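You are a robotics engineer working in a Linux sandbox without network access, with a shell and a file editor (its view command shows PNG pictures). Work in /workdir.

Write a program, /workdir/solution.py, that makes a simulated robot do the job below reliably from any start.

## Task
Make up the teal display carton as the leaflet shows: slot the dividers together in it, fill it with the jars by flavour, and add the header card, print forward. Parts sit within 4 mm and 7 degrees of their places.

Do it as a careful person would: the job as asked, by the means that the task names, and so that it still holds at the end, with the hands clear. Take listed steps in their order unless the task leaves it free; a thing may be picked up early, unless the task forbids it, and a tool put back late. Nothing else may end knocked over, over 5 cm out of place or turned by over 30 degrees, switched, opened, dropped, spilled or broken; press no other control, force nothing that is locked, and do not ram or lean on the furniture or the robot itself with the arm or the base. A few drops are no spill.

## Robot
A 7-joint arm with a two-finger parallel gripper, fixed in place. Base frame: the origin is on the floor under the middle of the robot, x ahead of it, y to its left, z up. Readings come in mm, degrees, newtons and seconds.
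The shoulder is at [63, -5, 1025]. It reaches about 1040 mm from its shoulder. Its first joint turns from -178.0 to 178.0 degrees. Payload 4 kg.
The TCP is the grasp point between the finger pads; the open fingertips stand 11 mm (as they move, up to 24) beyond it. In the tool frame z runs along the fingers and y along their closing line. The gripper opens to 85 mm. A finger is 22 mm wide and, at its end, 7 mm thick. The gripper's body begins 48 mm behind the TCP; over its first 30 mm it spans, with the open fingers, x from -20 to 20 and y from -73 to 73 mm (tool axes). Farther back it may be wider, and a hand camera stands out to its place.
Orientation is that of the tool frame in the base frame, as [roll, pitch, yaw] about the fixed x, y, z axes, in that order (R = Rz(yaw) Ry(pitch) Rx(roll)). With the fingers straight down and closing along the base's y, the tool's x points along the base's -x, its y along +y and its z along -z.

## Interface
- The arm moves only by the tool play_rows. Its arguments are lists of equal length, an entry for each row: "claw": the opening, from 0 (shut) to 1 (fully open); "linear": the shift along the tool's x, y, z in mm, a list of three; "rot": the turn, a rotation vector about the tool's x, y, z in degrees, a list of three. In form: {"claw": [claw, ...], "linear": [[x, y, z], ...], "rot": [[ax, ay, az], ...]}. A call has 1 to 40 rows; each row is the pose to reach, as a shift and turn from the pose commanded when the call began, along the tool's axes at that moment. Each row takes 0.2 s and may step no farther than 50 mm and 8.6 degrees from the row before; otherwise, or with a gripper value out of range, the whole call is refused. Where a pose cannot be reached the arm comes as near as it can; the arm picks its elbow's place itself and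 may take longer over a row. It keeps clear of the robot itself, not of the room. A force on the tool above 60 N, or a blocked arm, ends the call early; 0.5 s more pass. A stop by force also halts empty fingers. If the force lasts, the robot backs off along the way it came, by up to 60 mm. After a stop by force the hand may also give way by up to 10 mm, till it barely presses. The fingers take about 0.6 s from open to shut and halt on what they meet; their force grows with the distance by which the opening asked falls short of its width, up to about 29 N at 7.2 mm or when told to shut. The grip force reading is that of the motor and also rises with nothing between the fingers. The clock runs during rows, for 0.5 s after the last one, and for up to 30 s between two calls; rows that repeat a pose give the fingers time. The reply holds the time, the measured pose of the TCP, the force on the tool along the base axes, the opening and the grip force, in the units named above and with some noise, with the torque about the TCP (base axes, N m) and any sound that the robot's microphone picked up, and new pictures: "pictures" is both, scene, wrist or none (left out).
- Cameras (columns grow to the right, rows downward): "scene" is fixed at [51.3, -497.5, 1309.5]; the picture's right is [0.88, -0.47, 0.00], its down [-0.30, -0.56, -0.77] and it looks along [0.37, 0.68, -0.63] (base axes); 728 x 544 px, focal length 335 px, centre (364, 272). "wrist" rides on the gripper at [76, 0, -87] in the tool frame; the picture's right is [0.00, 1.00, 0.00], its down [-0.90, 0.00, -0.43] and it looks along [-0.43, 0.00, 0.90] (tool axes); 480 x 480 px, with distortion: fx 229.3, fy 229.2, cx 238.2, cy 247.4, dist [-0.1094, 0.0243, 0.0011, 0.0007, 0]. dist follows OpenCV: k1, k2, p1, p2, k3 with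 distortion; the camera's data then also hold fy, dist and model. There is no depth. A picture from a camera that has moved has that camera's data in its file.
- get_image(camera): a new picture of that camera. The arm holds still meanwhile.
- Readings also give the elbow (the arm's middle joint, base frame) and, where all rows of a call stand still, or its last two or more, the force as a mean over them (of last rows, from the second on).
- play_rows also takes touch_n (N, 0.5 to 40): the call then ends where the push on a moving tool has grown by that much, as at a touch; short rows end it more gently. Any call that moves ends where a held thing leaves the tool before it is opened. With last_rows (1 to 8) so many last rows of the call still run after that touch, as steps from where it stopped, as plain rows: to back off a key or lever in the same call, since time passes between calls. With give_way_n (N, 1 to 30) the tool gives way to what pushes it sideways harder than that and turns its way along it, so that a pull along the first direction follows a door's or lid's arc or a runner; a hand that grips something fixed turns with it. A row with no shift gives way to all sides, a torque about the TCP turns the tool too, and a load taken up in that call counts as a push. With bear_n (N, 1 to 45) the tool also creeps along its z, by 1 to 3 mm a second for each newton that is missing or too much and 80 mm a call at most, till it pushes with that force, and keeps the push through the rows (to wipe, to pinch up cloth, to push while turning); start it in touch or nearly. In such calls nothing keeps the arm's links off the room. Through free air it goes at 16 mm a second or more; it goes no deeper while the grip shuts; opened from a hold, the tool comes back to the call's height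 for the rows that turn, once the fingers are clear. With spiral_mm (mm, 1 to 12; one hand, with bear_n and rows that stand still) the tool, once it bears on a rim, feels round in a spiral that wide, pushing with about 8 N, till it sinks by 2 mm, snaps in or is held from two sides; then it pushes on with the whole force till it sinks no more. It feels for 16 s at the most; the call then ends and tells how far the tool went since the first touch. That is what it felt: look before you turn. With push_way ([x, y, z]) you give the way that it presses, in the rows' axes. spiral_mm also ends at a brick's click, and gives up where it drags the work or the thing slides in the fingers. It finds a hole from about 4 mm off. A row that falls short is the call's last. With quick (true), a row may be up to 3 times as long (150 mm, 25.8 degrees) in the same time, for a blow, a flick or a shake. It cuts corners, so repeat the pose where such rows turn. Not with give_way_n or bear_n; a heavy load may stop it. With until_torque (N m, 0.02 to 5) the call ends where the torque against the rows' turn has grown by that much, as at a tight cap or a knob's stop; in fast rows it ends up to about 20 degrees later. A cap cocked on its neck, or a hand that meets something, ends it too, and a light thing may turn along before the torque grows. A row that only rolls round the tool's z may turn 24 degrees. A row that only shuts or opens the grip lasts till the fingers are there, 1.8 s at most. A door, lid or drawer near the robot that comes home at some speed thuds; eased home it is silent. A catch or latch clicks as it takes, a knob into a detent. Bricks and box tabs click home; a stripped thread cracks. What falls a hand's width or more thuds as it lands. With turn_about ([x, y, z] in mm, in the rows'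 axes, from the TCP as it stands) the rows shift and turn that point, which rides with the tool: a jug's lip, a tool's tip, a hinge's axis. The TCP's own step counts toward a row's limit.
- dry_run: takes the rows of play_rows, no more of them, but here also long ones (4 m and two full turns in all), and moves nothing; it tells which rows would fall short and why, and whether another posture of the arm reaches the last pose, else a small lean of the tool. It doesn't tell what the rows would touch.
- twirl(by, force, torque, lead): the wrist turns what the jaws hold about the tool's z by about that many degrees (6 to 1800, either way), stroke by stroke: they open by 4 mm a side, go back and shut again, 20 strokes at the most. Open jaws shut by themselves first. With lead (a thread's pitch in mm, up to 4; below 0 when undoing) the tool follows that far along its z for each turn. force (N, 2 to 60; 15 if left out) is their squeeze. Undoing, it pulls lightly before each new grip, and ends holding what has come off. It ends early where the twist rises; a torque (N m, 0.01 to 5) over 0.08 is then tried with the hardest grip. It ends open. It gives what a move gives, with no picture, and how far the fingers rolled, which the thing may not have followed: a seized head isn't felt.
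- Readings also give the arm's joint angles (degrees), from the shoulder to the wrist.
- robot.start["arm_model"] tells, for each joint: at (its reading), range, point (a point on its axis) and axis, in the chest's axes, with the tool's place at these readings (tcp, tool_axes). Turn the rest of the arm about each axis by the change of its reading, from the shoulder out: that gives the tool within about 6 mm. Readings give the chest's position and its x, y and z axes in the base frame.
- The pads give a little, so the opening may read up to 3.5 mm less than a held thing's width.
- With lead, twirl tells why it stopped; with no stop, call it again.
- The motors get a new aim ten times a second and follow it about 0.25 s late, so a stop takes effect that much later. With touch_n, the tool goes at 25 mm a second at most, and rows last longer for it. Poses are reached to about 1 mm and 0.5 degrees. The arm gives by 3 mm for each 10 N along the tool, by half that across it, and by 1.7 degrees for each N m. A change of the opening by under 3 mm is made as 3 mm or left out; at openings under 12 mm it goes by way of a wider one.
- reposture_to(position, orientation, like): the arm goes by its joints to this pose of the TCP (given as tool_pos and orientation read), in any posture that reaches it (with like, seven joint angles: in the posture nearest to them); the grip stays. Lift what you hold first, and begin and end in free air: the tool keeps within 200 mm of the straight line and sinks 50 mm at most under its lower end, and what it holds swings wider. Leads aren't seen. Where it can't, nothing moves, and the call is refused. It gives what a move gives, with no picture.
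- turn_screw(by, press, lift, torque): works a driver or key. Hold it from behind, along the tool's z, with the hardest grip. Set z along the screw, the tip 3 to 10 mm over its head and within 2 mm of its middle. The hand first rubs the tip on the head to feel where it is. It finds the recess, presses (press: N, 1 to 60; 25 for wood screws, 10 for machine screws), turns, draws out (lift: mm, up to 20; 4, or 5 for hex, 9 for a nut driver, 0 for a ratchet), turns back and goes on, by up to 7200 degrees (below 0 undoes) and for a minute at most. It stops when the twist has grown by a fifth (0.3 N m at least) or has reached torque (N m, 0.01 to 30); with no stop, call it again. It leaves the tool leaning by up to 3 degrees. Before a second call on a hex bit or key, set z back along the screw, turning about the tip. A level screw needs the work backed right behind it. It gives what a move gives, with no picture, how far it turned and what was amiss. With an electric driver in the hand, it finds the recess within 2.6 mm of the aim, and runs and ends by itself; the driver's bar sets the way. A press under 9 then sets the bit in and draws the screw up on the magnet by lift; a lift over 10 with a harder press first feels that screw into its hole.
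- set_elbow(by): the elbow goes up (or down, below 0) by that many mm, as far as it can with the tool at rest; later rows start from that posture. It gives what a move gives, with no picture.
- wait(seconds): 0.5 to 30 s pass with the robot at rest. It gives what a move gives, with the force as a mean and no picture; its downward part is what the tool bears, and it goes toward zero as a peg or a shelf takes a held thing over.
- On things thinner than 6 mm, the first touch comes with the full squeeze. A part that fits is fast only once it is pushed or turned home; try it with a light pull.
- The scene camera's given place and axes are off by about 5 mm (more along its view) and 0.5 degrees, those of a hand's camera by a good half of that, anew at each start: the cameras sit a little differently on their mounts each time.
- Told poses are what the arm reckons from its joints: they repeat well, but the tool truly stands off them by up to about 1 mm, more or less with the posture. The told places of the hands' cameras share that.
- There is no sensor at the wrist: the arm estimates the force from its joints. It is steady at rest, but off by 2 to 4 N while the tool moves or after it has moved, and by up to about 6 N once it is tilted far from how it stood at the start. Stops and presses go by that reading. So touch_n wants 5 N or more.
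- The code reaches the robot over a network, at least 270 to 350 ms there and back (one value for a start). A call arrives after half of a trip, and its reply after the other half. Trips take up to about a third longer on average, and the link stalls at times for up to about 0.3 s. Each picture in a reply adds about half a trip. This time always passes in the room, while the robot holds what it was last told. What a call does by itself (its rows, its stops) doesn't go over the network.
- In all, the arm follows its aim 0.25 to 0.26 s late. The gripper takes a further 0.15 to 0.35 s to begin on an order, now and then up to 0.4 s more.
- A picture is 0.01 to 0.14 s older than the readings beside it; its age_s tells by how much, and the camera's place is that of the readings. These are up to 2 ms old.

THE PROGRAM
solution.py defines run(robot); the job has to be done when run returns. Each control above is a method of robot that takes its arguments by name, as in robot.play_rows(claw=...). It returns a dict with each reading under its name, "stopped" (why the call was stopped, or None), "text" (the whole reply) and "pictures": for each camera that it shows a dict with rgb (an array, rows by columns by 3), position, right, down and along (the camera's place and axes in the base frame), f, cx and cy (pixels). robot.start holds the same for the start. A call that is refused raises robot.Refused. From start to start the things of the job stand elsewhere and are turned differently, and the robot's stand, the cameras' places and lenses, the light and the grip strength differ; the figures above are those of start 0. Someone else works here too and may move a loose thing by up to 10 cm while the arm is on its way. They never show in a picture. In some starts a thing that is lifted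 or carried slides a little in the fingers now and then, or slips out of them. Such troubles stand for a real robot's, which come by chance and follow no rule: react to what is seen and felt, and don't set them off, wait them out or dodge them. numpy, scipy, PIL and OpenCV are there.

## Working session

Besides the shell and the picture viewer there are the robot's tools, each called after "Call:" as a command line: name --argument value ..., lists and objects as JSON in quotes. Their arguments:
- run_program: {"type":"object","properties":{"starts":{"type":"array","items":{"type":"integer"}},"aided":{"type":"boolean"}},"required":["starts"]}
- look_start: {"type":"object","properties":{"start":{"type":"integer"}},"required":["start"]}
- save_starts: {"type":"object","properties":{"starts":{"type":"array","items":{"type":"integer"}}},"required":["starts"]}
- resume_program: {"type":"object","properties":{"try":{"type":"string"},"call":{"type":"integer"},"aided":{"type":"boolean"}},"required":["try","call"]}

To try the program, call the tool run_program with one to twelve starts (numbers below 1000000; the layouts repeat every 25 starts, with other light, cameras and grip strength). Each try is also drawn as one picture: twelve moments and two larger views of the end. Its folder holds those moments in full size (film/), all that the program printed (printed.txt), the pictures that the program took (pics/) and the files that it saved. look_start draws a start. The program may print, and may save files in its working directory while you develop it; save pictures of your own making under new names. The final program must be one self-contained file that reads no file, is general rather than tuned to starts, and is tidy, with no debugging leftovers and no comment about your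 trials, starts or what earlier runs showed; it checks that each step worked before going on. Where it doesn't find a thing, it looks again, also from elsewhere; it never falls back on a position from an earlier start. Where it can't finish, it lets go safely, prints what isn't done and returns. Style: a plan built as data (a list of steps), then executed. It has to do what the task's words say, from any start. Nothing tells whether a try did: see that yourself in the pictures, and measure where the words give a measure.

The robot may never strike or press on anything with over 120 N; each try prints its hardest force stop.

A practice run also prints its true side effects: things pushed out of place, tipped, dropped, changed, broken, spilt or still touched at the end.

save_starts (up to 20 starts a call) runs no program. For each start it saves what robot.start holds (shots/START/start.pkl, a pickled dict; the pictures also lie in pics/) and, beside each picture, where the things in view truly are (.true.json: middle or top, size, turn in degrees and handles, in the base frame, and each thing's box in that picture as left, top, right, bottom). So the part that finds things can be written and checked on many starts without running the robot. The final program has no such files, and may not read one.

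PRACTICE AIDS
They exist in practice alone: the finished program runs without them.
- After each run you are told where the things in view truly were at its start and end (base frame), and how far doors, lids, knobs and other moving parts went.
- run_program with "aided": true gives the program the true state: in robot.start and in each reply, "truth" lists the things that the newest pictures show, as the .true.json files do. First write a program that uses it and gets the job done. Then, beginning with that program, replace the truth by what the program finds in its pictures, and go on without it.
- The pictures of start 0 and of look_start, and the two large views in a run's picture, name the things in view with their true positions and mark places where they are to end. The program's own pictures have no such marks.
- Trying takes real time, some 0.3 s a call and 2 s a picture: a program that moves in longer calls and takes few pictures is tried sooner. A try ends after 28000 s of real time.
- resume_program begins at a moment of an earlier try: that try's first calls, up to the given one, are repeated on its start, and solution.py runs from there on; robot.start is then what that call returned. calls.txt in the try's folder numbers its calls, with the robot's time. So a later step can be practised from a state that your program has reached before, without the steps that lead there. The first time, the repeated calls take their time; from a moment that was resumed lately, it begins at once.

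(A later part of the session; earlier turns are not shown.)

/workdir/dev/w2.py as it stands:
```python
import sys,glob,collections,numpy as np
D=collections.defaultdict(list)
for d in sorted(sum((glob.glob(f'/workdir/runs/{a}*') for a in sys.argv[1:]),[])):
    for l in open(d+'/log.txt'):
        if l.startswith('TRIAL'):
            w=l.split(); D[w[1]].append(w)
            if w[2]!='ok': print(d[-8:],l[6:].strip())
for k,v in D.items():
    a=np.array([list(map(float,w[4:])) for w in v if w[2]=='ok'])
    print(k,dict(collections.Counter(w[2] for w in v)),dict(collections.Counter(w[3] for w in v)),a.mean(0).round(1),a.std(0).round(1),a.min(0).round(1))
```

Call:
run_program --starts '[308,318,121,124]' --aided true

```text
start 308: the program ran to its end; ended at 1976 s after 370 calls; force stops 0; side effects: dm long0 is still touched; picture: runs/030_start308/film.png
truly, at the start (base frame, mm): display carton middle [446.0, 536.0, 767.0], turned -33.0 degrees; brown divider strip middle [204.0, 643.0, 771.0], turned -56.0 degrees; white divider strip middle [272.0, 688.0, 771.0], turned -56.0 degrees; brown divider strip middle [238.0, 665.0, 771.0], turned -56.0 degrees; white divider strip middle [306.0, 711.0, 771.0], turned -56.0 degrees; header card middle [339.0, 732.0, 821.0], turned -56.0 degrees; orange trial jar middle [69.0, 676.0, 782.0], turned -24.0 degrees; orange trial jar middle [290.0, 380.0, 782.0], turned 30.0 degrees; orange trial jar middle [565.0, 356.0, 782.0], turned 45.0 degrees; lemon trial jar middle [222.0, 432.0, 782.0], turned 43.0 degrees; lemon trial jar middle [483.0, 311.0, 782.0], turned 13.0 degrees; lemon trial jar middle [621.0, 444.0, 782.0], turned -5.0 degrees; guava trial jar middle [162.0, 562.0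, 782.0], turned 25.0 degrees; guava trial jar middle [385.0, 291.0, 782.0], turned 51.0 degrees; guava trial jar middle [440.0, 210.0, 782.0], turned 157.0 degrees; thread guard middle [-96.0, 803.0, 744.0], turned -135.0 degrees
truly, at the end (base frame, mm): display carton middle [448.0, 534.0, 767.0], turned -32.0 degrees; brown divider strip middle [433.0, 506.0, 842.0], turned 148.0 degrees; white divider strip middle [272.0, 688.0, 771.0], turned -56.0 degrees; brown divider strip middle [238.0, 666.0, 771.0], turned -56.0 degrees; white divider strip middle [306.0, 711.0, 771.0], turned -56.0 degrees; header card middle [338.0, 732.0, 821.0], turned -56.0 degrees; orange trial jar middle [69.0, 676.0, 782.0], turned -24.0 degrees; orange trial jar middle [290.0, 380.0, 782.0], turned 30.0 degrees; orange trial jar middle [565.0, 356.0, 782.0], turned 45.0 degrees; lemon trial jar middle [222.0, 432.0, 782.0], turned 43.0 degrees; lemon trial jar middle [483.0, 311.0, 782.0], turned 13.0 degrees; lemon trial jar middle [621.0, 444.0, 782.0], turned -5.0 degrees; guava trial jar middle [162.0, 562.0, 782.0], turned 25.0 degrees; guava trial jar middle [385.0, 291.0, 782.0], turned 51.0 degrees; guava trial jar middle [440.0, 210.0, 782.0], turned 157.0 degrees; slotted block middle [275.0, 690.0, 751.0], turned -56.0 degrees

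start 318: the program ran to its end; ended at 952 s after 189 calls; force stops 0; side effects: none; picture: runs/030_start318/film.png
truly, at the start (base frame, mm): display carton middle [634.0, -240.0, 767.0], turned -147.0 degrees; brown divider strip middle [743.0, 46.0, 771.0], turned -149.0 degrees; white divider strip middle [786.0, -24.0, 771.0], turned -149.0 degrees; brown divider strip middle [765.0, 11.0, 771.0], turned -149.0 degrees; white divider strip middle [807.0, -59.0, 771.0], turned -149.0 degrees; header card middle [828.0, -92.0, 821.0], turned -149.0 degrees; orange trial jar middle [721.0, 159.0, 782.0], turned -55.0 degrees; orange trial jar middle [512.0, -63.0, 782.0], turned -56.0 degrees; orange trial jar middle [461.0, -291.0, 782.0], turned 153.0 degrees; lemon trial jar middle [565.0, -1.0, 782.0], turned -62.0 degrees; lemon trial jar middle [357.0, -261.0, 782.0], turned -43.0 degrees; lemon trial jar middle [492.0, -380.0, 782.0], turned -39.0 degrees; guava trial jar middle [639.0, 46.0, 782.0], turned 28.0 degrees; guava trial jar middle [448.0, -119.0, 782.0], turned 9.0 degrees; guava trial jar middle [414.0, -219.0, 782.0], turned -49.0 degrees; slotted block middle [787.0, -26.0, 751.0], turned -149.0 degrees
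truly, at the end (base frame, mm): display carton middle [701.0, -170.0, 767.0], turned -150.0 degrees; brown divider strip middle [739.0, 73.0, 759.0], turned -138.0 degrees; white divider strip middle [811.0, -8.0, 771.0], turned -148.0 degrees; brown divider strip middle [765.0, 12.0, 771.0], turned -149.0 degrees; white divider strip middle [832.0, -44.0, 771.0], turned -148.0 degrees; header card middle [847.0, -77.0, 821.0], turned -149.0 degrees; orange trial jar middle [721.0, 159.0, 782.0], turned -55.0 degrees; orange trial jar middle [512.0, -63.0, 782.0], turned -56.0 degrees; orange trial jar middle [461.0, -291.0, 782.0], turned 153.0 degrees; lemon trial jar middle [565.0, -1.0, 782.0], turned -62.0 degrees; lemon trial jar middle [357.0, -261.0, 782.0], turned -43.0 degrees; lemon trial jar middle [492.0, -380.0, 782.0], turned -39.0 degrees; guava trial jar middle [639.0, 46.0, 782.0], turned 28.0 degrees; guava trial jar middle [448.0, -119.0, 782.0], turned 9.0 degrees; guava trial jar middle [414.0, -219.0, 782.0], turned -49.0 degrees; slotted block middle [788.0, -26.0, 751.0], turned -149.0 degrees

start 121: the program ran to its end; ended at 1845 s after 354 calls; force stops 0; side effects: dm long0 is still touched; picture: runs/030_start121/film.png
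truly, at the start (base frame, mm): display carton middle [585.0, -176.0, 767.0], turned -138.0 degrees; brown divider strip middle [703.0, 105.0, 771.0], turned -149.0 degrees; white divider strip middle [744.0, 34.0, 771.0], turned -149.0 degrees; brown divider strip middle [724.0, 69.0, 771.0], turned -149.0 degrees; white divider strip middle [765.0, -1.0, 771.0], turned -149.0 degrees; header card middle [785.0, -35.0, 821.0], turned -149.0 degrees; orange trial jar middle [633.0, 175.0, 782.0], turned -57.0 degrees; orange trial jar middle [466.0, -27.0, 782.0], turned -159.0 degrees; orange trial jar middle [442.0, -281.0, 782.0], turned 102.0 degrees; lemon trial jar middle [543.0, 23.0, 782.0], turned -41.0 degrees; lemon trial jar middle [389.0, -187.0, 782.0], turned -68.0 degrees; lemon trial jar middle [503.0, -351.0, 782.0], turned 103.0 degrees; guava trial jar middle [509.0, 110.0, 782.0], turned 159.0 degrees; guava trial jar middle [423.0, -99.0, 782.0], turned -111.0 degrees; guava trial jar middle [280.0, -183.0, 782.0], turned 54.0 degrees
truly, at the end (base frame, mm): display carton middle [592.0, -168.0, 767.0], turned -141.0 degrees; brown divider strip middle [573.0, -142.0, 841.0], turned -140.0 degrees; white divider strip middle [745.0, 34.0, 771.0], turned -150.0 degrees; brown divider strip middle [724.0, 69.0, 771.0], turned -150.0 degrees; white divider strip middle [765.0, -2.0, 771.0], turned -150.0 degrees; header card middle [785.0, -34.0, 821.0], turned -150.0 degrees; orange trial jar middle [633.0, 175.0, 782.0], turned -57.0 degrees; orange trial jar middle [466.0, -27.0, 782.0], turned -159.0 degrees; orange trial jar middle [442.0, -281.0, 782.0], turned 102.0 degrees; lemon trial jar middle [543.0, 23.0, 782.0], turned -41.0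 degrees; lemon trial jar middle [389.0, -187.0, 782.0], turned -68.0 degrees; lemon trial jar middle [503.0, -351.0, 782.0], turned 103.0 degrees; guava trial jar middle [509.0, 110.0, 782.0], turned 159.0 degrees; guava trial jar middle [423.0, -99.0, 782.0], turned -111.0 degrees; guava trial jar middle [280.0, -183.0, 782.0], turned 54.0 degrees; drink mix display leaflet middle [814.0, -257.0, 873.0], turned -134.0 degrees

start 124: the program ran to its end; ended at 1894 s after 361 calls; force stops 0; side effects: dm long0 is still touched; picture: runs/030_start124/film.png
truly, at the start (base frame, mm): display carton middle [560.0, -170.0, 767.0], turned -48.0 degrees; brown divider strip middle [711.0, 53.0, 771.0], turned -157.0 degrees; white divider strip middle [743.0, -22.0, 771.0], turned -157.0 degrees; brown divider strip middle [727.0, 15.0, 771.0], turned -157.0 degrees; white divider strip middle [760.0, -60.0, 771.0], turned -157.0 degrees; header card middle [775.0, -96.0, 821.0], turned -157.0 degrees; orange trial jar middle [679.0, 144.0, 782.0], turned -10.0 degrees; orange trial jar middle [442.0, -81.0, 782.0], turned -49.0 degrees; orange trial jar middle [421.0, -352.0, 782.0], turned -17.0 degrees; lemon trial jar middle [489.0, -20.0, 782.0], turned 164.0 degrees; lemon trial jar middle [408.0, -247.0, 782.0], turned 39.0 degrees; lemon trial jar middle [513.0, -418.0, 782.0], turned -54.0 degrees; guava trial jar middle [584.0, 83.0, 782.0], turned -11.0 degrees; guava trial jar middle [382.0, -139.0, 782.0], turned -56.0 degrees; guava trial jar middle [325.0, -207.0, 782.0], turned -24.0 degrees
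truly, at the end (base frame, mm): display carton middle [566.0, -178.0, 767.0], turned -46.0 degrees; brown divider strip middle [545.0, -201.0, 841.0], turned 133.0 degrees; white divider strip middle [743.0, -22.0, 771.0], turned -157.0 degrees; brown divider strip middle [727.0, 15.0, 771.0], turned -157.0 degrees; white divider strip middle [760.0, -60.0, 771.0], turned -157.0 degrees; header card middle [775.0, -96.0, 821.0], turned -157.0 degrees; orange trial jar middle [679.0, 144.0, 782.0], turned -10.0 degrees; orange trial jar middle [442.0, -81.0, 782.0], turned -49.0 degrees; orange trial jar middle [421.0, -352.0, 782.0], turned -17.0 degrees; lemon trial jar middle [489.0, -20.0, 782.0], turned 164.0 degrees; lemon trial jar middle [408.0, -247.0, 782.0], turned 39.0 degrees; lemon trial jar middle [513.0, -418.0, 782.0], turned -54.0 degrees; guava trial jar middle [584.0, 83.0, 782.0], turned -11.0 degrees; guava trial jar middle [382.0, -139.0, 782.0], turned -56.0 degrees; guava trial jar middle [325.0, -207.0, 782.0], turned -24.0 degrees; slotted block middle [745.0, -25.0, 751.0], turned -157.0 degrees
```

```bash
cd /workdir/dev; python3 w2.py 030 | sed -E "s/\{'0\/2[^}]*\}//"
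```

```text
start121 slow24 POP 0/2 -9.21 1.32 0.43 -1.20 4.35 4.68
start121 skew40 HALF 0/2 -7.18 0.73 0.33 -1.40 2.27 2.71
start121 slow24 POP 0.9/2 -9.01 2.49 -0.26 -0.80 4.10 4.69
start121 slow24 HALF 0.9/3 -9.64 0.73 -1.93 0.50 4.65 2.49
start121 skew40 POP 0.9/3 -9.78 -0.74 -1.84 -2.80 4.89 4.29
start121 slow24 POP -0.9/2 -9.30 0.78 0.47 -1.30 4.33 3.87
start121 skew40 POP -0.9/2 -9.95 0.59 0.86 -1.50 4.85 4.09
start121 slow HALF -0.9/3 -7.87 -1.96 -0.93 -1.40 2.84 2.25
start121 slow24 HALF -0.9/3 -9.78 -1.06 -1.77 -2.90 4.65 2.06
start121 skew40 POP -0.9/3 -9.03 -1.70 -1.23 -2.20 4.13 3.73
start121 slow POP 0.45/2 -9.50 1.70 0.17 -0.20 4.49 4.39
start121 slow24 POP 0.45/2 -9.62 0.87 0.69 -2.80 4.60 4.46
start121 slow24 HALF 0.45/3 -9.13 -0.72 -1.53 -2.10 4.20 2.72
start121 skew40 HALF 0.45/3 -9.62 -0.51 -1.68 -2.40 4.51 3.01
start121 slow HALF -0.45/2 -6.75 0.60 0.61 -0.40 1.72 1.57
start121 slow24 HALF -0.45/2 -8.24 0.02 0.71 -1.10 3.23 3.24
start121 skew40 HALF -0.45/2 -8.77 0.31 0.81 -2.90 3.85 3.59
start121 slow HALF -0.45/3 -9.56 -0.88 -1.54 -1.50 4.40 2.32
start124 slow HALF 0/2 -10.51 0.04 -1.05 0.20 5.44 3.50
start124 slow HALF 0/3 -10.43 0.29 1.94 0.10 5.49 1.94
start124 slow POP 0.9/2 -10.54 -1.12 -0.37 -0.40 5.48 4.07
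start124 slow24 POP 0.9/2 -10.62 -0.24 -0.67 -1.20 5.61 4.22
start124 slow24 HALF 0.9/3 -9.76 1.01 1.77 0.80 4.84 3.18
start124 skew40 HALF 0.9/3 -10.25 1.10 1.54 -0.40 5.24 3.57
start124 slow24 HALF -0.9/3 -10.48 -0.92 2.22 0.20 5.49 1.95
start124 skew40 HALF -0.9/3 -9.80 -0.16 1.89 -0.50 4.97 3.22
start124 slow HALF 0.45/2 -10.55 -1.01 -0.42 -0.30 5.50 3.27
start124 slow HALF 0.45/3 -10.48 1.50 1.90 -0.10 5.36 2.28
start124 slow HALF -0.45/2 -9.25 -1.27 -0.35 0.70 4.29 3.08
start124 slow24 POP -0.45/2 -10.86 -0.17 -0.67 -0.40 5.81 4.02
start124 skew40 HALF -0.45/2 -9.82 -0.36 -0.74 -0.20 4.90 2.87
start308 skew40 HALF 0/2 -7.49 -0.34 -0.32 0.00 2.54 1.11
start308 second JAM2 - 0
start308 slow24 POP 0.9/2 -10.15 -0.66 -0.49 1.30 5.23 3.89
start308 now HALF 0.9/3 -10.51 0.31 1.87 -3.10 5.47 2.06
start308 slow24 HALF 0.9/3 -10.47 1.29 1.64 -0.10 5.42 2.06
start308 skew40 HALF 0.9/3 -10.94 0.52 2.33 -1.60 5.82 2.46
start308 slow24 HALF -0.9/2 -10.61 -0.32 -0.89 -0.40 5.53 3.16
start308 slow POP 0.45/2 -10.65 0.63 -0.95 1.40 5.59 3.78
start308 now JAM1 -0.45/2 -4.27 0.02 0.03 4.10 -0.71 -2.41
start308 skew40 HALF -0.45/2 -7.53 -0.30 -0.29 -0.50 2.66 1.49
start318 slow24 POP 0/2 -10.90 2.20 0.10 -0.70 5.82 3.92
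start318 slow24 HALF 0/3 -10.64 -0.38 -1.83 0.10 5.58 3.47
start318 skew40 HALF 0/3 -10.38 -1.00 -1.48 -1.00 5.35 2.62
start318 slow24 HALF 0.9/2 -10.22 -0.21 -0.56 -1.10 5.18 1.73
start318 skew40 HALF 0.9/2 -10.85 -0.18 -0.68 -0.20 5.78 2.72
start318 slow HALF 0.9/3 -10.46 -2.19 -2.60 3.00 5.44 1.46
start318 skew40 HALF 0.9/3 -11.39 1.29 0.43 -0.80 6.31 1.49
start318 now HALF -0.9/2 -10.49 0.16 0.13 -0.70 5.39 1.70
start318 slow HALF -0.9/2 -10.99 1.78 1.20 -1.00 5.87 1.44
start318 slow24 ERR no clear way for the hand
start318 skew40 ERR no clear way for the hand
start318 now ERR the brown card sits askew in the fingers
start318 slow ERR the brown card sits askew in the fingers
start318 slow24 ERR the brown card sits askew in the fingers
start318 skew40 ERR the brown card has slipped out of the fingers
now {'ok': 32, 'HALF': 2, 'JAM1': 1, 'ERR': 1}  [-4.3  0.   0.  -0.8 -0.7 -1.8] [1.2 0.5 0.4 1.1 1.2 0.7] [-9.8 -1.2 -1.2 -3.2 -1.9 -2.6]
slow {'ok': 22, 'HALF': 10, 'POP': 3, 'ERR': 1}  [-4.6  0.2  0.1 -0.4 -0.4 -1.8] [1.1 0.7 0.5 1.2 1.  1.1] [-7.2 -1.  -1.  -3.6 -2.  -3.1]
slow24 {'POP': 8, 'ok': 16, 'HALF': 10, 'ERR': 2}  [-5.3  0.2  0.  -0.6  0.3 -1.5] [1.7 0.8 0.6 1.1 1.7 1. ] [-10.6  -0.9  -1.3  -3.   -1.7  -3. ]
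skew40 {'HALF': 12, 'ok': 19, 'POP': 3, 'ERR': 2}  [-5.   0.2  0.1 -0.4 -0.  -1.5] [1.  0.7 0.4 0.8 1.  1. ] [-7.5 -1.2 -0.6 -1.3 -1.2 -2.7]
second {'ok': 22, 'JAM2': 1} {'-': 23} [0.] [0.] [0.]
```

```bash
cd /workdir && ls && wc -l src/*.py && cat build.py && cat src/g_packing.py
```

```text
build.py
dev
pics
runs
shots
solution.py
src
src_v1
src_v2
src_v3
src_v4
src_v5
start0
  120 src/a_geometry.py
  143 src/b_things.py
  519 src/c_vision.py
  181 src/d_arm.py
  174 src/e_planning.py
  247 src/f_looking.py
  434 src/g_packing.py
   59 src/z_debug.py
 1877 total
import glob,sys,re
final='final' in sys.argv
src=''.join(open(f).read() for f in sorted(glob.glob('/workdir/src/[a-y]_*.py')))
if final: src=''.join(l for l in src.splitlines(True) if not l.rstrip().endswith('#dbg'))
else:
    src+=open('/workdir/src/z_debug.py').read()
    src+="DROP = dict(jar=0, card=0, most=6, rows=lambda n: (3, n - 4))\n"+''.join(f'DROP.update({a})\n' for a in sys.argv[1:])
compile(src,'solution.py','exec')
open('/workdir/solution.py','w').write(src.rstrip()+'\n'); print(len(src.splitlines()),'lines')
# ------------------------------------------------------------------ packing

@dataclass
class Slot:
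    """How a card is fed into a slot, one corner after the other."""
    depth: float
    span: float     # between the two corners
    sway: float     # each corner sways sideways so far as it advances, until it catches
    entry: tuple    # the first corner advances between two places, given as (along, height, skew of the card),
    push: float     # and is then pushed so far against its end of the slot, to make room for the second
    snag: float     # a corner that is pushed up with this force has stayed on the rim
    flat: tuple     # a place beside the slot that bears the whole card

    def frame(self, along, first, second):
        """The card's frame from the slot's mouth, with each corner given as (across, height)."""
        (across, height), (yaw, cant) = np.add(first, second) / 2, np.degrees(np.subtract(second, first) / self.span)
        return pose((along, across, height), yaw, cant)

    def swaying(self, start, end, swings):
        count = 8 * swings + 1 if self.sway else 5
        return list(zip(self.sway * np.sin(np.arange(count) * np.pi / 4), np.linspace(start, end, count)))

    def first_corner(self):
        (lead, height, skew), end = self.entry
        path = ([(0, (lead, z, skew)) for z in np.arange(6, height, -3)] + self.swaying(*self.entry, 8)
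                + [(0, place) for place in np.linspace(end, (-self.push, -6, 0), 8)])
        return [self.frame(x, (y, z), (y + aside, z + 11)) for y, (x, z, aside) in path]

    def second_corner(self, along):
        """It sinks slowly, for a corner that presses on the rim drags the light carton along as it sways."""
        sinking = self.swaying((along, 3), (along - self.push / 5, -2.7), 22)
        return ([self.frame(x, (0, -6), (y, z)) for y, (x, z) in sinking]
                + [self.frame(along, (0, z), (0, z)) for z in (-6, -7.5, -9)])


SLOTS = {"brown": Slot(ENTRY, 174, 1.7, ((8.5, -7, 22), (-2, -7, 22)), 5, 3.3, (0, -4.5, 0)),
         "white": Slot(ENTRY, 164, 0.0, ((4, 2.5, 0), (4, -5, 0)), 3, 3.3, (9, 8, 0)),
         "header": Slot(ENTRY, 160, 3.2, ((6, 2.5, 0), (6, -3.5, 0)), 3, 5.0, (0, -4, 0))}
BLOCK_SLOT = Slot(BLOCK[2] - BLOCK_FLOOR, BLOCK[0], 3.2, ((0, 2.5, 0), (0, -3.5, 0)), 0, 6.0, (0, 6, 0))
ATTEMPTS = 7


class Packer(Scout):
    """Carries out the steps of the plan."""

    def __init__(self, robot):
        super().__init__(robot)
        self.taken = None           # the part that was picked up and is not yet set down, as it stood before
        self.jams = 0               # how often it has failed to go in
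        self.block_drawn = False

    # Gripping and letting go.

    def rise(self, height, look=False):
        self.arm.move(self.arm.within_reach(raised(self.arm.aim, height)), step=10, look=look)
        self.check_hold()

    def height_over(self, hand):
        return origin(self.arm.hand)[2] - origin(hand)[2]

    def grasp(self, hand, part):
        """Comes down on a part from above and shuts the fingers on it."""
        arm, width, opening = self.arm, part.size[1], self.arm.claw
        if not arm.lower(hand):
            self.rise(50)
            raise Setback(f"the fingers met something on their way to the {part.name}")
        arm.grip(0.0)
        dbg('grasp', part.name, arm.opening)  #dbg
        if not max(width - 5, 1.0) < arm.opening < width + 2.5:
            self.let_go(opening)
            raise Setback(f"the fingers did not shut on the {part.name}")

    def let_go(self, opening, look=False):
        self.arm.grip(opening)
        self.held = None
        self.rise(90 if look else 50, look)

    def leave_packed(self, goal, opening):
        """Lets go of a part in the carton and makes sure that it is in its place."""
        self.let_go(opening, look=True)
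        self.bench.contents.append(goal)
        if not self.shown_packed(goal) and self.not_packed([goal]):
            self.bench.contents.remove(goal)
            raise Setback(f"the {goal.name} is not in its place")
        self.taken = None

    def put_back(self):
        """Sets the held part down in the block or on the table."""
        arm, bench, part = self.arm, self.bench, self.taken
        if part.kind in CARDS:
            self.stow_card(SPARE_SLOTS if part.kind == "header" else [upright(part.seat)])
            return
        hand = part.seat @ inverse(self.held.seat)
        self.travel(raised(hand, JAR[2] + HOVER))
        arm.lower(raised(hand, -5), force=6)
        self.check_hold()
        self.let_go(JAR_OPENING)
        (bench.jars if part.seat[2, 2] > 0.99 else bench.strays).append(part)
        self.taken = None

    # Cards.

    def card_view(self, card):
        self.arm.claw = CARD_OPENING
        top = apply(self.bench.block @ card.seat, Z * (card.size[2] - 15))
        return self.inspect(top, yaw_of(self.bench.block) + np.array([90, 120, 60]), (22, 14), 230)

    def grasp_card(self, card, holder, seats, solids):
        """Measures a card in the block and grips it in a way that also suits one of the seats of a holder."""
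        arm, bench = self.arm, self.bench
        side = self.card_view(card)
        self.sight_block([side], card)
        grip = card_placing(arm, holder, seats, card_grips(arm, bench, card), solids)
        if grip.hand is None:
            raise Setback(f"the {card.name} is out of reach")
        above = card.size[2] + 38 - origin(grip.hand)[2]
        self.sight_block([side, self.travel(raised(bench.block @ card.seat @ grip.hand, above), look=True)], card)
        self.grasp(bench.block @ card.seat @ grip.hand, card)
        return grip

    def pick_card(self, kind, holder, seats):
        """Draws a card out of the block."""
        arm, bench, card = self.arm, self.bench, self.bench.card(kind)
        grip = self.grasp_card(card, holder, seats, bench.solids(card))
        hand = inverse(bench.block @ card.seat) @ arm.hand
        self.held = Part(kind, inverse(pose(origin(hand) * (1, 0, 1), angles(grip.hand)[0], angles(hand)[1])))
        self.taken, self.jams = card, 0
        bench.stock.remove(card)
        straight = bench.block @ upright(card.seat) @ grip.hand
        arm.play(arm.line(arm.aim, straight, 4) + arm.line(straight, raised(straight, 2 * BLOCK_SLOT.depth), 8))
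        self.check_hold()

    def bring_card(self, holder, seats, slot):
        """Carries the held card over the handiest of a holder's seats, which it returns, and takes a picture."""
        grip = card_placing(self.arm, holder, seats, [Grip(0, inverse(self.held.seat))], self.bench.solids())
        if grip.hand is None:
            raise Setback(f"the place for the {self.held.name} is out of reach")
        self.travel(raised(holder @ grip.seat @ grip.hand, slot.depth + HOVER + SAG), look=True)
        dbg('HELD', self.held.kind, self.arm.hand @ self.held.seat @ pose(Z * self.held.size[2] / 2))  #dbg
        return grip.seat

    def square_card(self, seat, slot, force=11):
        """Presses the held card's edge down beside a slot, which squares it and tells how far it has slid in the fingers."""
        hand = raised(seat, slot.depth) @ pose(slot.flat) @ inverse(self.held.seat)
        self.arm.lower(raised(hand, -10), step=2, force=force)
        self.check_hold()
        slid = self.height_over(hand)
        dbg('squared', slid)  #dbg
        self.rise(10 - min(slid, 0), look=True)
        if slid < -4:
            self.jams += 1
            raise Jam(f"the {self.held.name} sits askew in the fingers")
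        self.held.seat = self.held.seat @ pose(-Z * slid)
        if self.held.kind != "header":
            fit = fit_card(self.arm.view, self.held.solid(self.arm.hand))
            self.held.seat = self.held.seat @ (fit.frame if fit.share > 0.7 else pose())

    def feed(self, seat, slot, frames, unloaded, look=False):
        """Takes the held card through frames at a slot's mouth.  Tells whether it went freely."""
        arm = self.arm
        path = [raised(seat, slot.depth) @ frame @ inverse(self.held.seat) for frame in frames]
        went = arm.play(arm.line(arm.aim, path[0], 3, 1) + path, look, touch_n=11)
        self.check_hold()
        dbg('fed', arm.push - unloaded)  #dbg
        return went and arm.push - unloaded < slot.snag + 0.5 * self.jams

    def slot_in(self, locate, slot):
        """Feeds the held card into a slot.  Tells whether it went home.  locate gives the seat from the latest picture."""
        arm, unloaded = self.arm, self.arm.push
        if self.jams:
            slot = replace(slot, sway=max(slot.sway, 1.7) * (-1) ** self.jams, push=1.5 * slot.push)
        self.square_card(locate(), slot)
        seat = locate()
        if self.feed(seat, slot, slot.first_corner(), unloaded, look=True):
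            seat = locate(-max(slot.push - 1.5, 0) * seat[:3, 0])
            along = origin(inverse(seat) @ arm.aim @ self.held.seat)[0]
            dbg('along', along)  #dbg
            if along < 2.2 and self.feed(seat, slot, slot.second_corner(min(along, -slot.push / 5)), unloaded):
                arm.feel(raised(seat @ inverse(self.held.seat), -3.5), force=10)
                self.check_hold()
        dbg('slot_in short', self.held.kind, self.height_over(seat @ inverse(self.held.seat)))  #dbg
        return -1.6 < self.height_over(seat @ inverse(self.held.seat)) < 3

    def back_out(self, seat, slot):
        self.jams += 1
        self.rise(slot.depth + HOVER - self.height_over(seat @ inverse(self.held.seat)))
        raise Jam(f"the {self.held.name} did not go in")

    def wedged(self):
        """Whether the carton comes along when the held divider is lifted a little.  If so, it is set down again."""
        self.rise(15, look=True)
        view, carton = self.arm.view, self.bench.carton
        stayed, lifted = fit_carton(view, carton, self.in_the_way()), fit_carton(view, raised(carton, 11), self.in_the_way(), rise=4)
        dbg('wedged', stayed.share, lifted.share, origin(lifted.frame)[2] - self.bench.table)  #dbg
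        if lifted < stayed or origin(lifted.frame)[2] < self.bench.table + 4:
            return False
        self.arm.feel(raised(self.arm.aim, -15))
        return True

    def press_home(self, seat):
        """Lets go of a divider that is wedged in the carton and presses its ends down with shut fingers."""
        arm, bench = self.arm, self.bench
        self.let_go(CARD_OPENING)
        arm.grip(0.0)
        for along in (-CELL, CELL, -CELL):
            hand = min((bench.carton @ seat @ pose((along, 0, ENTRY), yaw, tilt) @ pose(Z * fingertip(0))
                        for tilt in (0, 15, -15, 30, -30) for yaw in (0, 180)),
                       key=lambda hand: hand_cost(arm, hand, 60, hand_points(0), bench.solids(), -10))
            self.travel(raised(hand, 60))
            arm.lower(raised(hand, -3), force=12)

    def add_card(self, goal):
        """A jam may turn a card in the fingers too far for the carton's narrow rim, so it is then squared on the block."""
        bench, slot = self.bench, SLOTS[goal.kind]
        if not self.held:
            self.pick_card(goal.kind, bench.carton, seats_of(goal))
        elif self.jams:
            seat = self.bring_card(bench.block, [upright(self.taken.seat)], BLOCK_SLOT)
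            self.square_card(bench.block @ seat, BLOCK_SLOT, force=17)
        seat = self.bring_card(bench.carton, seats_of(goal), slot)
        if not self.slot_in(lambda *pushed: self.sight_carton(*pushed) @ seat, slot):
            if goal.kind == "header" or not self.wedged():
                self.back_out(bench.carton @ seat, slot)
            self.press_home(seat)
        self.leave_packed(goal, CARD_OPENING)

    def stow_card(self, slots):
        """Stands the held card in one of the block's slots."""
        bench, kind = self.bench, self.held.kind
        seat = self.bring_card(bench.block, slots, BLOCK_SLOT)
        if not self.slot_in(lambda *pushed: bench.block @ seat, BLOCK_SLOT):
            self.back_out(bench.block @ seat, BLOCK_SLOT)
        self.let_go(CARD_OPENING)
        bench.stock.append(Part(kind, seat))
        self.taken = None

    def set_header_aside(self):
        """Moves the header to the front of the block: next to it the hand has no room over the last divider."""
        if not self.held:
            if origin(self.bench.card("header").seat)[1] < -BLOCK_PITCH / 2:
                return
            self.pick_card("header", self.bench.block, SPARE_SLOTS)
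        self.stow_card(SPARE_SLOTS)

    def draw_block(self):
        """Where the header is out of reach, draws the block a little nearer by the divider in its middle."""
        arm, bench = self.arm, self.bench
        pull, turn = (0, 0) if self.block_drawn else block_draw(arm, bench)
        dbg('block_draw', pull, turn)  #dbg
        if not pull:
            return
        card, path = bench.card("white"), block_path(bench.block, pull, turn)
        grip = self.grasp_card(card, path[-1], [card.seat], [])
        self.block_drawn = True
        arm.play([block @ card.seat @ grip.hand for block in path], touch_n=12)
        block = arm.hand @ inverse(card.seat @ grip.hand)
        bench.block = pose((*origin(block)[:2], bench.table), yaw_of(block))
        self.let_go(CARD_OPENING)

    def find_card(self, goal):
        """Looks for a card that has left the fingers: in the block, then in its place in the carton."""
        bench, lost = self.bench, self.taken
        view = self.card_view(lost)
        cards = [Part(lost.kind, slot) for slot in bench.empty_slots()]
        shares = [fit_block([view], bench.block, bench.stock + [card], [])[2][-1] for card in cards]
        dbg('find_card', np.array(shares))  #dbg
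        if max(shares) > 0.6:
            bench.stock.append(cards[int(np.argmax(shares))])
        elif goal and not self.not_packed([goal]):
            bench.contents.append(goal)
        else:
            raise Setback(f"the {lost.name} has fallen where it cannot be picked up")

    # Jars.

    def grasp_jar(self, jar, hand, opening, holder=np.eye(4)):
        """Measures a standing jar from close by and grips it.  Returns its frame."""
        self.arm.claw = JAR_OPENING
        shift = self.lid_shift(self.travel(raised(holder @ jar.seat @ hand @ pose(-15 * X), 55), look=True), jar, holder)
        if shift is None:
            raise Setback(f"the {jar.name} is not where it was")
        if opening != JAR_OPENING:
            self.arm.grip(opening)
        self.grasp(pose(shift) @ holder @ jar.seat @ hand, jar)
        return pose(shift) @ holder @ jar.seat

    def pick_jar(self, goal):
        arm, bench = self.arm, self.bench
        for opening in (JAR_OPENING, JAR_RELEASE):
            grips = {jar: jar_grip(arm, bench, jar, goal, opening) for jar in bench.jars if jar.kind == goal.kind}
            jar = min(grips, key=grips.get, default=None)
            if jar and np.isfinite(grips[jar].cost):
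                jar.seat = self.grasp_jar(jar, grips[jar].hand, opening)
                self.held, self.taken = Part(jar.kind, inverse(grips[jar].hand)), jar
                bench.jars.remove(jar)
                return
        raise Setback(f"no {goal.name} is within reach")

    def right_jar(self, jar, rooms):
        """Takes a stray jar to a free spot, if the hand finds one of the given amounts of room.  Tells whether it did."""
        arm, bench = self.arm, self.bench
        self.sight_stray(jar)
        grip = next((grip for room in rooms if (grip := rescue_grip(arm, bench, jar, room)).hand is not None), None)
        dbg('rescue', *([grip.cost, grip.hand, jar.seat @ grip.hand, grip.seat, grip.seat @ grip.hand] if grip else []))  #dbg
        if grip is None:
            return False
        arm.claw = STRAY_OPENING
        self.travel(raised(jar.seat @ grip.hand, JAR[2]))
        self.grasp(jar.seat @ grip.hand, jar)
        self.held, self.taken = Part(jar.kind, inverse(grip.hand)), Part(jar.kind, grip.seat)
        bench.strays.remove(jar)
        self.put_back()
        return True

    def right_jars(self, goal):
        """Rights the stray jars.  One that is hemmed in, and neither needed yet nor in the way, may wait for more room."""
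        bench, waiting = self.bench, []
        for _ in range(ATTEMPTS):
            for jar in [jar for jar in bench.strays if jar not in waiting]:
                needed = jar.kind == goal.kind and all(other.kind != goal.kind for other in bench.jars)
                if not self.right_jar(jar, (1, -4, -10) if needed or bench.on_carton(jar) else (1,)):
                    waiting.append(jar)
        if any(map(bench.on_carton, bench.strays)):
            raise Setback("a jar lies on the carton where it cannot be gripped")

    def add_jar(self, goal):
        arm, bench = self.arm, self.bench
        if not self.held:
            self.right_jars(goal)
            self.pick_jar(goal)
        hold = inverse(self.held.seat)
        hand = goal.seat @ pose(yaw=jar_placing(arm, bench, goal, hold)[1]) @ hold
        self.travel(raised(bench.carton @ hand, JAR[2] + HOVER), look=True)
        dbg('HELD', self.held.kind, self.arm.hand @ self.held.seat @ pose(Z * self.held.size[2] / 2))  #dbg
        arm.lower(raised(self.sight_carton() @ hand, -1.5))
        self.check_hold()
        short = self.height_over(bench.carton @ hand)
        dbg('jar short', short)  #dbg
        if short > HOVER:
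            self.rise(JAR[2] + HOVER - short)
            self.put_back()
            raise Jam(f"the {goal.name} did not go in")
        self.leave_packed(goal, JAR_RELEASE)

    # The carton.

    def drag_carton(self, shift):
        """Slides the filled carton over the table by its middle jar."""
        arm, bench = self.arm, self.bench
        jar = min((part for part in bench.contents if part.kind in COLUMNS), key=lambda p: np.linalg.norm(origin(p.seat)))
        hold = jar_hold(6)
        yaw = best_heading(arm, bench.carton @ jar.seat, hold, np.arange(0, 360, 7.5), JAR_RELEASE, bench.solids(jar), -1)[1]
        self.grasp_jar(jar, pose(yaw=yaw) @ hold, JAR_RELEASE, bench.carton)
        start = arm.hand
        arm.feel(pose(shift + 2 * unit(shift) + Z) @ arm.aim, force=20)
        moved = (origin(arm.hand) - origin(start)) * (1, 1, 0) - 2 * unit(shift)
        arm.move(pose(-2 * unit(shift) - Z) @ arm.aim)
        bench.carton, self.drift = pose(moved) @ bench.carton, self.drift + moved
        self.let_go(JAR_RELEASE)
        self.check_display()

    def draw_carton(self):
        shift = carton_draw(self.arm, self.bench)
        dbg('carton_draw', shift)  #dbg
        if shift.any():
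            self.drag_carton(shift)

    def return_carton(self):
        dbg('drift', self.drift)  #dbg
        if np.linalg.norm(self.drift) > 30:
            self.drag_carton(-self.drift)

    # Steps.

    def take_stock(self, goal):
        """Finds out afresh where things are.  A part may have fallen right into its place."""
        bench = self.bench
        if self.held and self.held.kind in CARDS:
            self.relocate_carton(origin(bench.carton))
            return
        if self.held:
            self.put_back()
        self.withdraw()
        self.survey()
        if self.taken and self.taken.kind in CARDS:
            self.find_card(goal)
        self.taken = None
        for jar in list(bench.strays):
            if goal and gap(jar.seat, bench.carton @ goal.seat)[0] < 10 and not self.not_packed([goal]):
                bench.strays.remove(jar)
                bench.contents.append(goal)

    def do(self, step):
        """Tries a step until it has worked.  Tells whether it has."""
        dbg('=====', step.text)  #dbg
        unsure = False
        for _ in range(ATTEMPTS):
            try:
                if unsure and self.bench.block is not None:
                    self.take_stock(step.part)
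                if step.part not in self.bench.contents:
                    getattr(self, step.action)(*[step.part] if step.part else [])
                return True
            except (Setback, self.robot.Refused) as setback:
                print(f"Could not {step.text}: {setback}")
                if "in sight" in str(setback) or "cannot be picked" in str(setback): return False  #dbg
                unsure = not isinstance(setback, Jam)
        return False

    def lay_down(self):
        """Lets go of the held part as low as it can over the freest spot on the table."""
        arm, bench = self.arm, self.bench
        spot = origin(bench.free_spots()[0])
        with suppress(Setback):
            self.travel(arm.within_reach(pose(spot + Z * 270, arm.azimuth(spot))))
        arm.lower(raised(arm.aim, bench.table + 30 - origin(arm.aim)[2]), force=6)
        self.let_go(JAR_RELEASE)

    def stand_down(self):
        """Sets down whatever is still held and takes the hand clear."""
        for set_down in (self.put_back, self.put_back, self.lay_down):
            with suppress(Setback, self.robot.Refused):
                if self.held:
                    set_down()
        self.rise(max(self.bench.table + 320 - origin(self.arm.aim)[2], 0))


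def run(robot):
    robot = Recorder(robot)  #dbg
    packer = Packer(robot)
    undone = list(itertools.dropwhile(packer.do, PLAN))
    packer.stand_down()
    print("Not done: " + "; ".join(step.text for step in undone) if undone else "The display is made up.")
```

```bash
cd /workdir && cat dev/exp8.py && cat dev/w2.py && cat src/d_arm.py
```

```text
@dataclass
class Slot2(Slot):
    swings: int = 8
    def swaying(self, a, b, swings): return Slot.swaying(self, a, b, self.swings if swings == 8 else swings)

def E(a, b, s): return ((a, -7, s), (b, -7, s))
VARS = {'now': dict(), 'slow': dict(entry=E(6.5, 1.5, 22), swings=13), 'slow24': dict(entry=E(6.5, 1.5, 22), swings=13, sway=2.4),
        'skew40': dict(entry=E(5, -1, 40), swings=9, sway=2.0)}

def true_along(r, seat):
    t = r['truth']; t = t.get('things', []) if isinstance(t, dict) else t
    c = [x['centre'] for x in t if x['name'] == 'display carton']; b = [x['centre'] for x in t if 'brown' in x['name'] and x['centre'][2] > 790]
    return (np.subtract(b[0], c[0]) @ seat[:3, 0]) if c and b else 9.0

def run(robot):
    robot = Recorder(robot); rng = robot.rng
    robot.save = lambda *a: None
    p = Packer(robot); arm, bench = p.arm, p.bench
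    p.do(PLAN[0]); p.do(PLAN[1])
    for k in range(3):
        try:
            p.pick_card('brown', bench.carton, seats_of(PLAN[2].part)); break
        except Setback: p.take_stock(None)
    bad = False; home = bench.carton
    for k, (err, row, name) in enumerate(itertools.product((0, 0.9, -0.9, 0.45, -0.45), (2, 3), VARS)):
        goal = PLAN[row].part
        slot = replace(Slot2(**vars(SLOTS['brown'])), **VARS[name])
        try:
            if bad:
                seat = p.bring_card(bench.block, [upright(p.taken.seat)], BLOCK_SLOT); p.square_card(bench.block @ seat, BLOCK_SLOT, force=17)
            bad = True
            local = p.bring_card(bench.carton, seats_of(goal), slot); locate = lambda *a: p.sight_carton(*a) @ local
            unloaded = arm.push
            p.square_card(locate(), slot); seat = locate() @ pose(Y * err + X * rng.uniform(-0.6, 0.6))
            ok = p.feed(seat, slot, slot.first_corner(), unloaded, look=True); f1 = arm.push - unloaded
            ta = true_along(arm.reply, seat)
            old = seat; seat = locate(-3.5 * seat[:3, 0])
            walk = inverse(old) @ seat @ pose(Y * err)
            along = origin(inverse(seat) @ arm.aim @ p.held.seat)[0]
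            res = 'JAM1' if not ok else 'POP' if ta > 3.6 else 'HALF' if ta > 1 else 'ok'
            dbg('TRIAL', name, res, f'{err}/{row}', origin(walk)[0], origin(walk)[1], yaw_of(walk), f1, along, ta)
            if res == 'ok' and gap(home, bench.carton)[0] > 20 and along < 2:
                if p.feed(seat, slot, SLOTS['brown'].second_corner(min(along, -1)), unloaded):
                    arm.move(home @ inverse(bench.carton) @ pose(8 * seat[:3, 0]) @ arm.aim, step=3, turn=0.7); bench.carton = home @ inverse(bench.carton) @ pose(8 * seat[:3, 0]) @ bench.carton
                    dbg('TRIAL second ok - 0')
                else:
                    dbg('TRIAL second JAM2 - 0'); res = 'JAM2'
            p.rise(slot.depth + HOVER - p.height_over(seat @ inverse(p.held.seat)))
            bad = 'JAM' in res
        except Setback as e:
            dbg('TRIAL', name, 'ERR', e)
            if not p.held or 'reach' in str(e): return
            if not isinstance(e, Jam): p.take_stock(None)
import sys,glob,collections,numpy as np
D=collections.defaultdict(list)
for d in sorted(sum((glob.glob(f'/workdir/runs/{a}*') for a in sys.argv[1:]),[])):
    for l in open(d+'/log.txt'):
        if l.startswith('TRIAL'):
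            w=l.split(); D[w[1]].append(w)
            if w[2]!='ok': print(d[-8:],l[6:].strip())
for k,v in D.items():
    a=np.array([list(map(float,w[4:])) for w in v if w[2]=='ok'])
    print(k,dict(collections.Counter(w[2] for w in v)),dict(collections.Counter(w[3] for w in v)),a.mean(0).round(1),a.std(0).round(1),a.min(0).round(1))
# ---------------------------------------------------------------------- arm

# The hand's frame is the tool's turned over: x to the camera's side, z to the wrist.
TURN_OVER = np.diag([1.0, -1.0, -1.0, 1.0])
FULL_OPEN = 85.0


class Setback(Exception):
    """A step did not work; it may be tried again after a fresh look at the bench."""


class Jam(Setback):
    """A part did not go in; it may be tried again at once."""


def fingertip(opening):
    """How far the fingertips stand beyond the TCP."""
    return np.sqrt(57.15 ** 2 - (opening / 2 - 5) ** 2) - 32.7


def strokes(corners, spacing):
    """Points along the lines from corner to corner."""
    corners = np.asarray(corners, float)
    return np.vstack([np.linspace(a, b, 2 + int(np.linalg.norm(b - a) / spacing)) for a, b in zip(corners, corners[1:])])


def box_points(low, high, spacing):
    corners = list(itertools.product(*zip(low, high)))
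    return np.vstack([strokes(pair, spacing) for pair in itertools.combinations(corners, 2)
                      if np.count_nonzero(np.subtract(*pair)) == 1])


def hand_points(opening):
    """The outline of the fingers, their linkage, the camera and the wrist in the hand's frame."""
    half, tip = opening / 2, fingertip(opening)
    swing = np.radians(33.6) - np.arcsin((half - 5) / 57.15)
    knuckle = (13.5, 38.6 + 31.8 * np.cos(swing), 83.6 - 31.8 * np.sin(swing))
    finger = strokes([(0, half, -tip), (11, half, -tip), (11, half + 7.5, -tip), (0, half + 7.5, -tip),
                      (11, half + 7.5, -tip), (11, half + 8, 32 - tip), (13.5, half + 13, 37 - tip),
                      (13.5, half + 24.5, 45 - tip), knuckle, (13.5, knuckle[1], 100)], 3)
    parts = [finger * (sx, sy, 1) for sx in (-1, 1) for sy in (-1, 1)]
    parts += [box_points(low, high, 6) for low, high in (((58, -22, 78), (104, 22, 122)), ((30, -48, 130), (85, 48, 165)),
                                                         ((-65, -18, 72), (-35, 18, 130)))]
    parts += [heading(np.arange(0, 360, 10)) * radius + Z * z
              for z, radius in ((68, 36), (85, 39), (105, 39), (135, 47), (170, 47), (220, 47), (265, 55), (310, 65))]
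    return np.vstack(parts)


class Arm:
    """Moves the hand to poses in the base frame and keeps the latest readings."""

    def __init__(self, robot):
        self.robot = robot
        model = robot.start["arm_model"]
        joints = np.array(model["point"] + [model["tcp"]], float)
        self.shoulder = np.array(robot.start["chest position"]) + (*joints[0, :2], joints[1, 2])
        self.upper, self.fore, self.neck = (np.linalg.norm(joints[k + 2] - joints[k]) for k in (1, 3, 5))
        self.correction = np.eye(4)
        self.take(robot.start)
        self.aim, self.claw = self.hand, min(self.opening, FULL_OPEN)
        self.mount = inverse(self.hand) @ self.look().told

    def take(self, reply):
        self.reply, self.opening, self.push = reply, reply["opening"], reply["wrist_force"][2]
        self.hand = pose(reply["tool_pos"])
        self.hand[:3, :3] = Rotation.from_euler("xyz", reply["orientation"], degrees=True).as_matrix()
        self.hand = self.hand @ TURN_OVER
        if "wrist" in reply.get("pictures", {}):
            self.view = View(reply["pictures"]["wrist"], self.opening, self.correction)

    def azimuth(self, place):
        return bearing(place - self.shoulder)

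    def wrist(self, hand):
        """The wrist's middle, from the shoulder."""
        return apply(hand, Z * self.neck) - self.shoulder

    def spare_reach(self, hand):
        return self.upper + self.fore - 11 - np.linalg.norm(self.wrist(hand))

    def strain(self, hand):
        """How awkward a pose is with the elbow up; infinite where it is out of reach."""
        spare, wrist = self.spare_reach(hand), self.wrist(hand)
        span = np.linalg.norm(wrist)
        if spare < 0 or span < 255:
            return np.inf
        out = wrist / span
        along = (span ** 2 + self.upper ** 2 - self.fore ** 2) / (2 * span)
        elbow = out * along + unit(Z - out * out[2]) * np.sqrt(self.upper ** 2 - along ** 2)
        forearm = unit(wrist - elbow) @ hand[:3, :3]
        bend, roll = np.degrees(np.arccos(-forearm[2])), abs(bearing(forearm))
        if bend > 114 or roll > 162:
            return np.inf
        return max(0, 30 - spare) / 10 + max(0, 30 - bend) / 4 + max(0, bend - 100) / 7 + (roll / 110) ** 4

    def within_reach(self, hand):
        """The pose, drawn toward the robot as far as is needed to reach it."""
        while self.spare_reach(hand) < 0 and np.linalg.norm(self.wrist(hand)[:2]) > 300:
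            hand = pose(-2 * unit(self.wrist(hand) * (1, 1, 0))) @ hand
        return hand

    def viewpoint(self, target, yaw, slant, distance):
        """The pose that shows a target clear of the fingers, along a line of sight that slants toward yaw."""
        sight = unit(self.mount[:3, :3] @ (0, -0.25, 1))
        hand = pose(yaw=yaw, tilt=slant - np.degrees(np.arcsin(sight[0])))
        return pose(target - apply(hand, origin(self.mount) + sight * distance)) @ hand

    def line(self, start, end, step=40.0, turn=7.5):
        """Poses from start to end, turning the way that keeps the last joint off its stop."""
        ends = []
        for hand in (start, end):
            yaw, tilt, lean = angles(hand)
            outward = self.azimuth(origin(hand))
            ends.append(np.array([*origin(hand), outward + wrap(yaw - outward), tilt, lean]))
        change = ends[1] - ends[0]
        count = int(np.ceil(max(np.linalg.norm(change[:3]) / step, np.linalg.norm(change[3:]) / turn) - 1e-6))
        return [pose(v[:3], *v[3:]) for v in np.linspace(*ends, count + 1)[1:]]

    def play(self, poses, look=False, **options):
        """Goes through the poses, one a row.  Tells whether it got to the last."""
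        poses = list(poses) or [self.aim]
        poses += poses[-1:] * (2 if look else 0)
        for first in range(0, len(poses), 40):
            rows = poses[first:first + 40]
            steps = [TURN_OVER @ inverse(self.aim) @ hand @ TURN_OVER for hand in rows]
            if look and first + 40 >= len(poses):
                options["pictures"] = "wrist"
            self.take(self.robot.play_rows(claw=[self.claw / FULL_OPEN] * len(rows),
                                           linear=[origin(step).tolist() for step in steps],
                                           rot=[turn_of(step).tolist() for step in steps], **options))
            miss = inverse(rows[-1]) @ self.hand
            dbg('      miss', origin(miss), turn_of(miss))  #dbg
            if self.reply["stopped"] or np.linalg.norm(origin(miss)) > 4 or np.linalg.norm(turn_of(miss)) > 2:
                self.aim = self.hand
                return False
            self.aim = rows[-1] @ twist(0.2 * origin(miss), 0.2 * turn_of(miss))
        return True

    def move(self, goal, step=40.0, turn=7.5, **options):
        return self.play(self.line(self.aim, goal, step, turn), **options)

    def feel(self, goal, force=8.0, **options):
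        """A slow move that ends at a touch."""
        return self.move(goal, step=4.0, turn=2.0, touch_n=force, **options)

    def lower(self, goal, step=4.0, force=8.0):
        """Goes over a goal and slowly down to it, ending at a touch."""
        over = raised(goal, origin(self.aim)[2] - origin(goal)[2])
        return self.play(self.line(self.aim, over, 4.0, 2.0) + [over] + self.line(over, goal, step), touch_n=force)

    def grip(self, opening, look=False):
        self.claw = opening
        self.play([self.aim] * 2, look)

    def look(self):
        self.view = View(self.robot.get_image(camera="wrist")["pictures"]["wrist"], self.opening, self.correction)
        return self.view

    def contorted(self):
        joints = self.reply["joint angles"]
        return abs(joints[2]) > 60 or joints[5] < 0

    def raise_elbow(self):
        """Brings the elbow back up where it has swung far to one side."""
        out, elbow = unit(self.wrist(self.hand)), np.array(self.reply["elbow"]) - self.shoulder
        swung, up = elbow - out * (elbow @ out), unit(Z - out * out[2])
        if unit(swung) @ up < 0.8 and abs(self.reply["joint angles"][6]) < 110:
            self.take(self.robot.set_elbow(by=float(np.linalg.norm(swung) * up[2] - swung[2])))

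    def face(self, azimuth):
        """Takes the ready posture: elbow up, hand high and the last joint in mid range."""
        ready = pose(self.shoulder + heading(azimuth) * 400 + Z * 65, azimuth)
        turned = Rotation.from_matrix((ready @ TURN_OVER)[:3, :3]).as_euler("xyz", degrees=True)
        try:
            self.take(self.robot.reposture_to(position=origin(ready).tolist(), orientation=turned.tolist(),
                                              like=[azimuth, 15, 0, 80, 0, 85, 0]))
            self.aim = ready if gap(ready, self.hand)[0] < 2 else self.hand
        except self.robot.Refused:
            self.move(ready)
```

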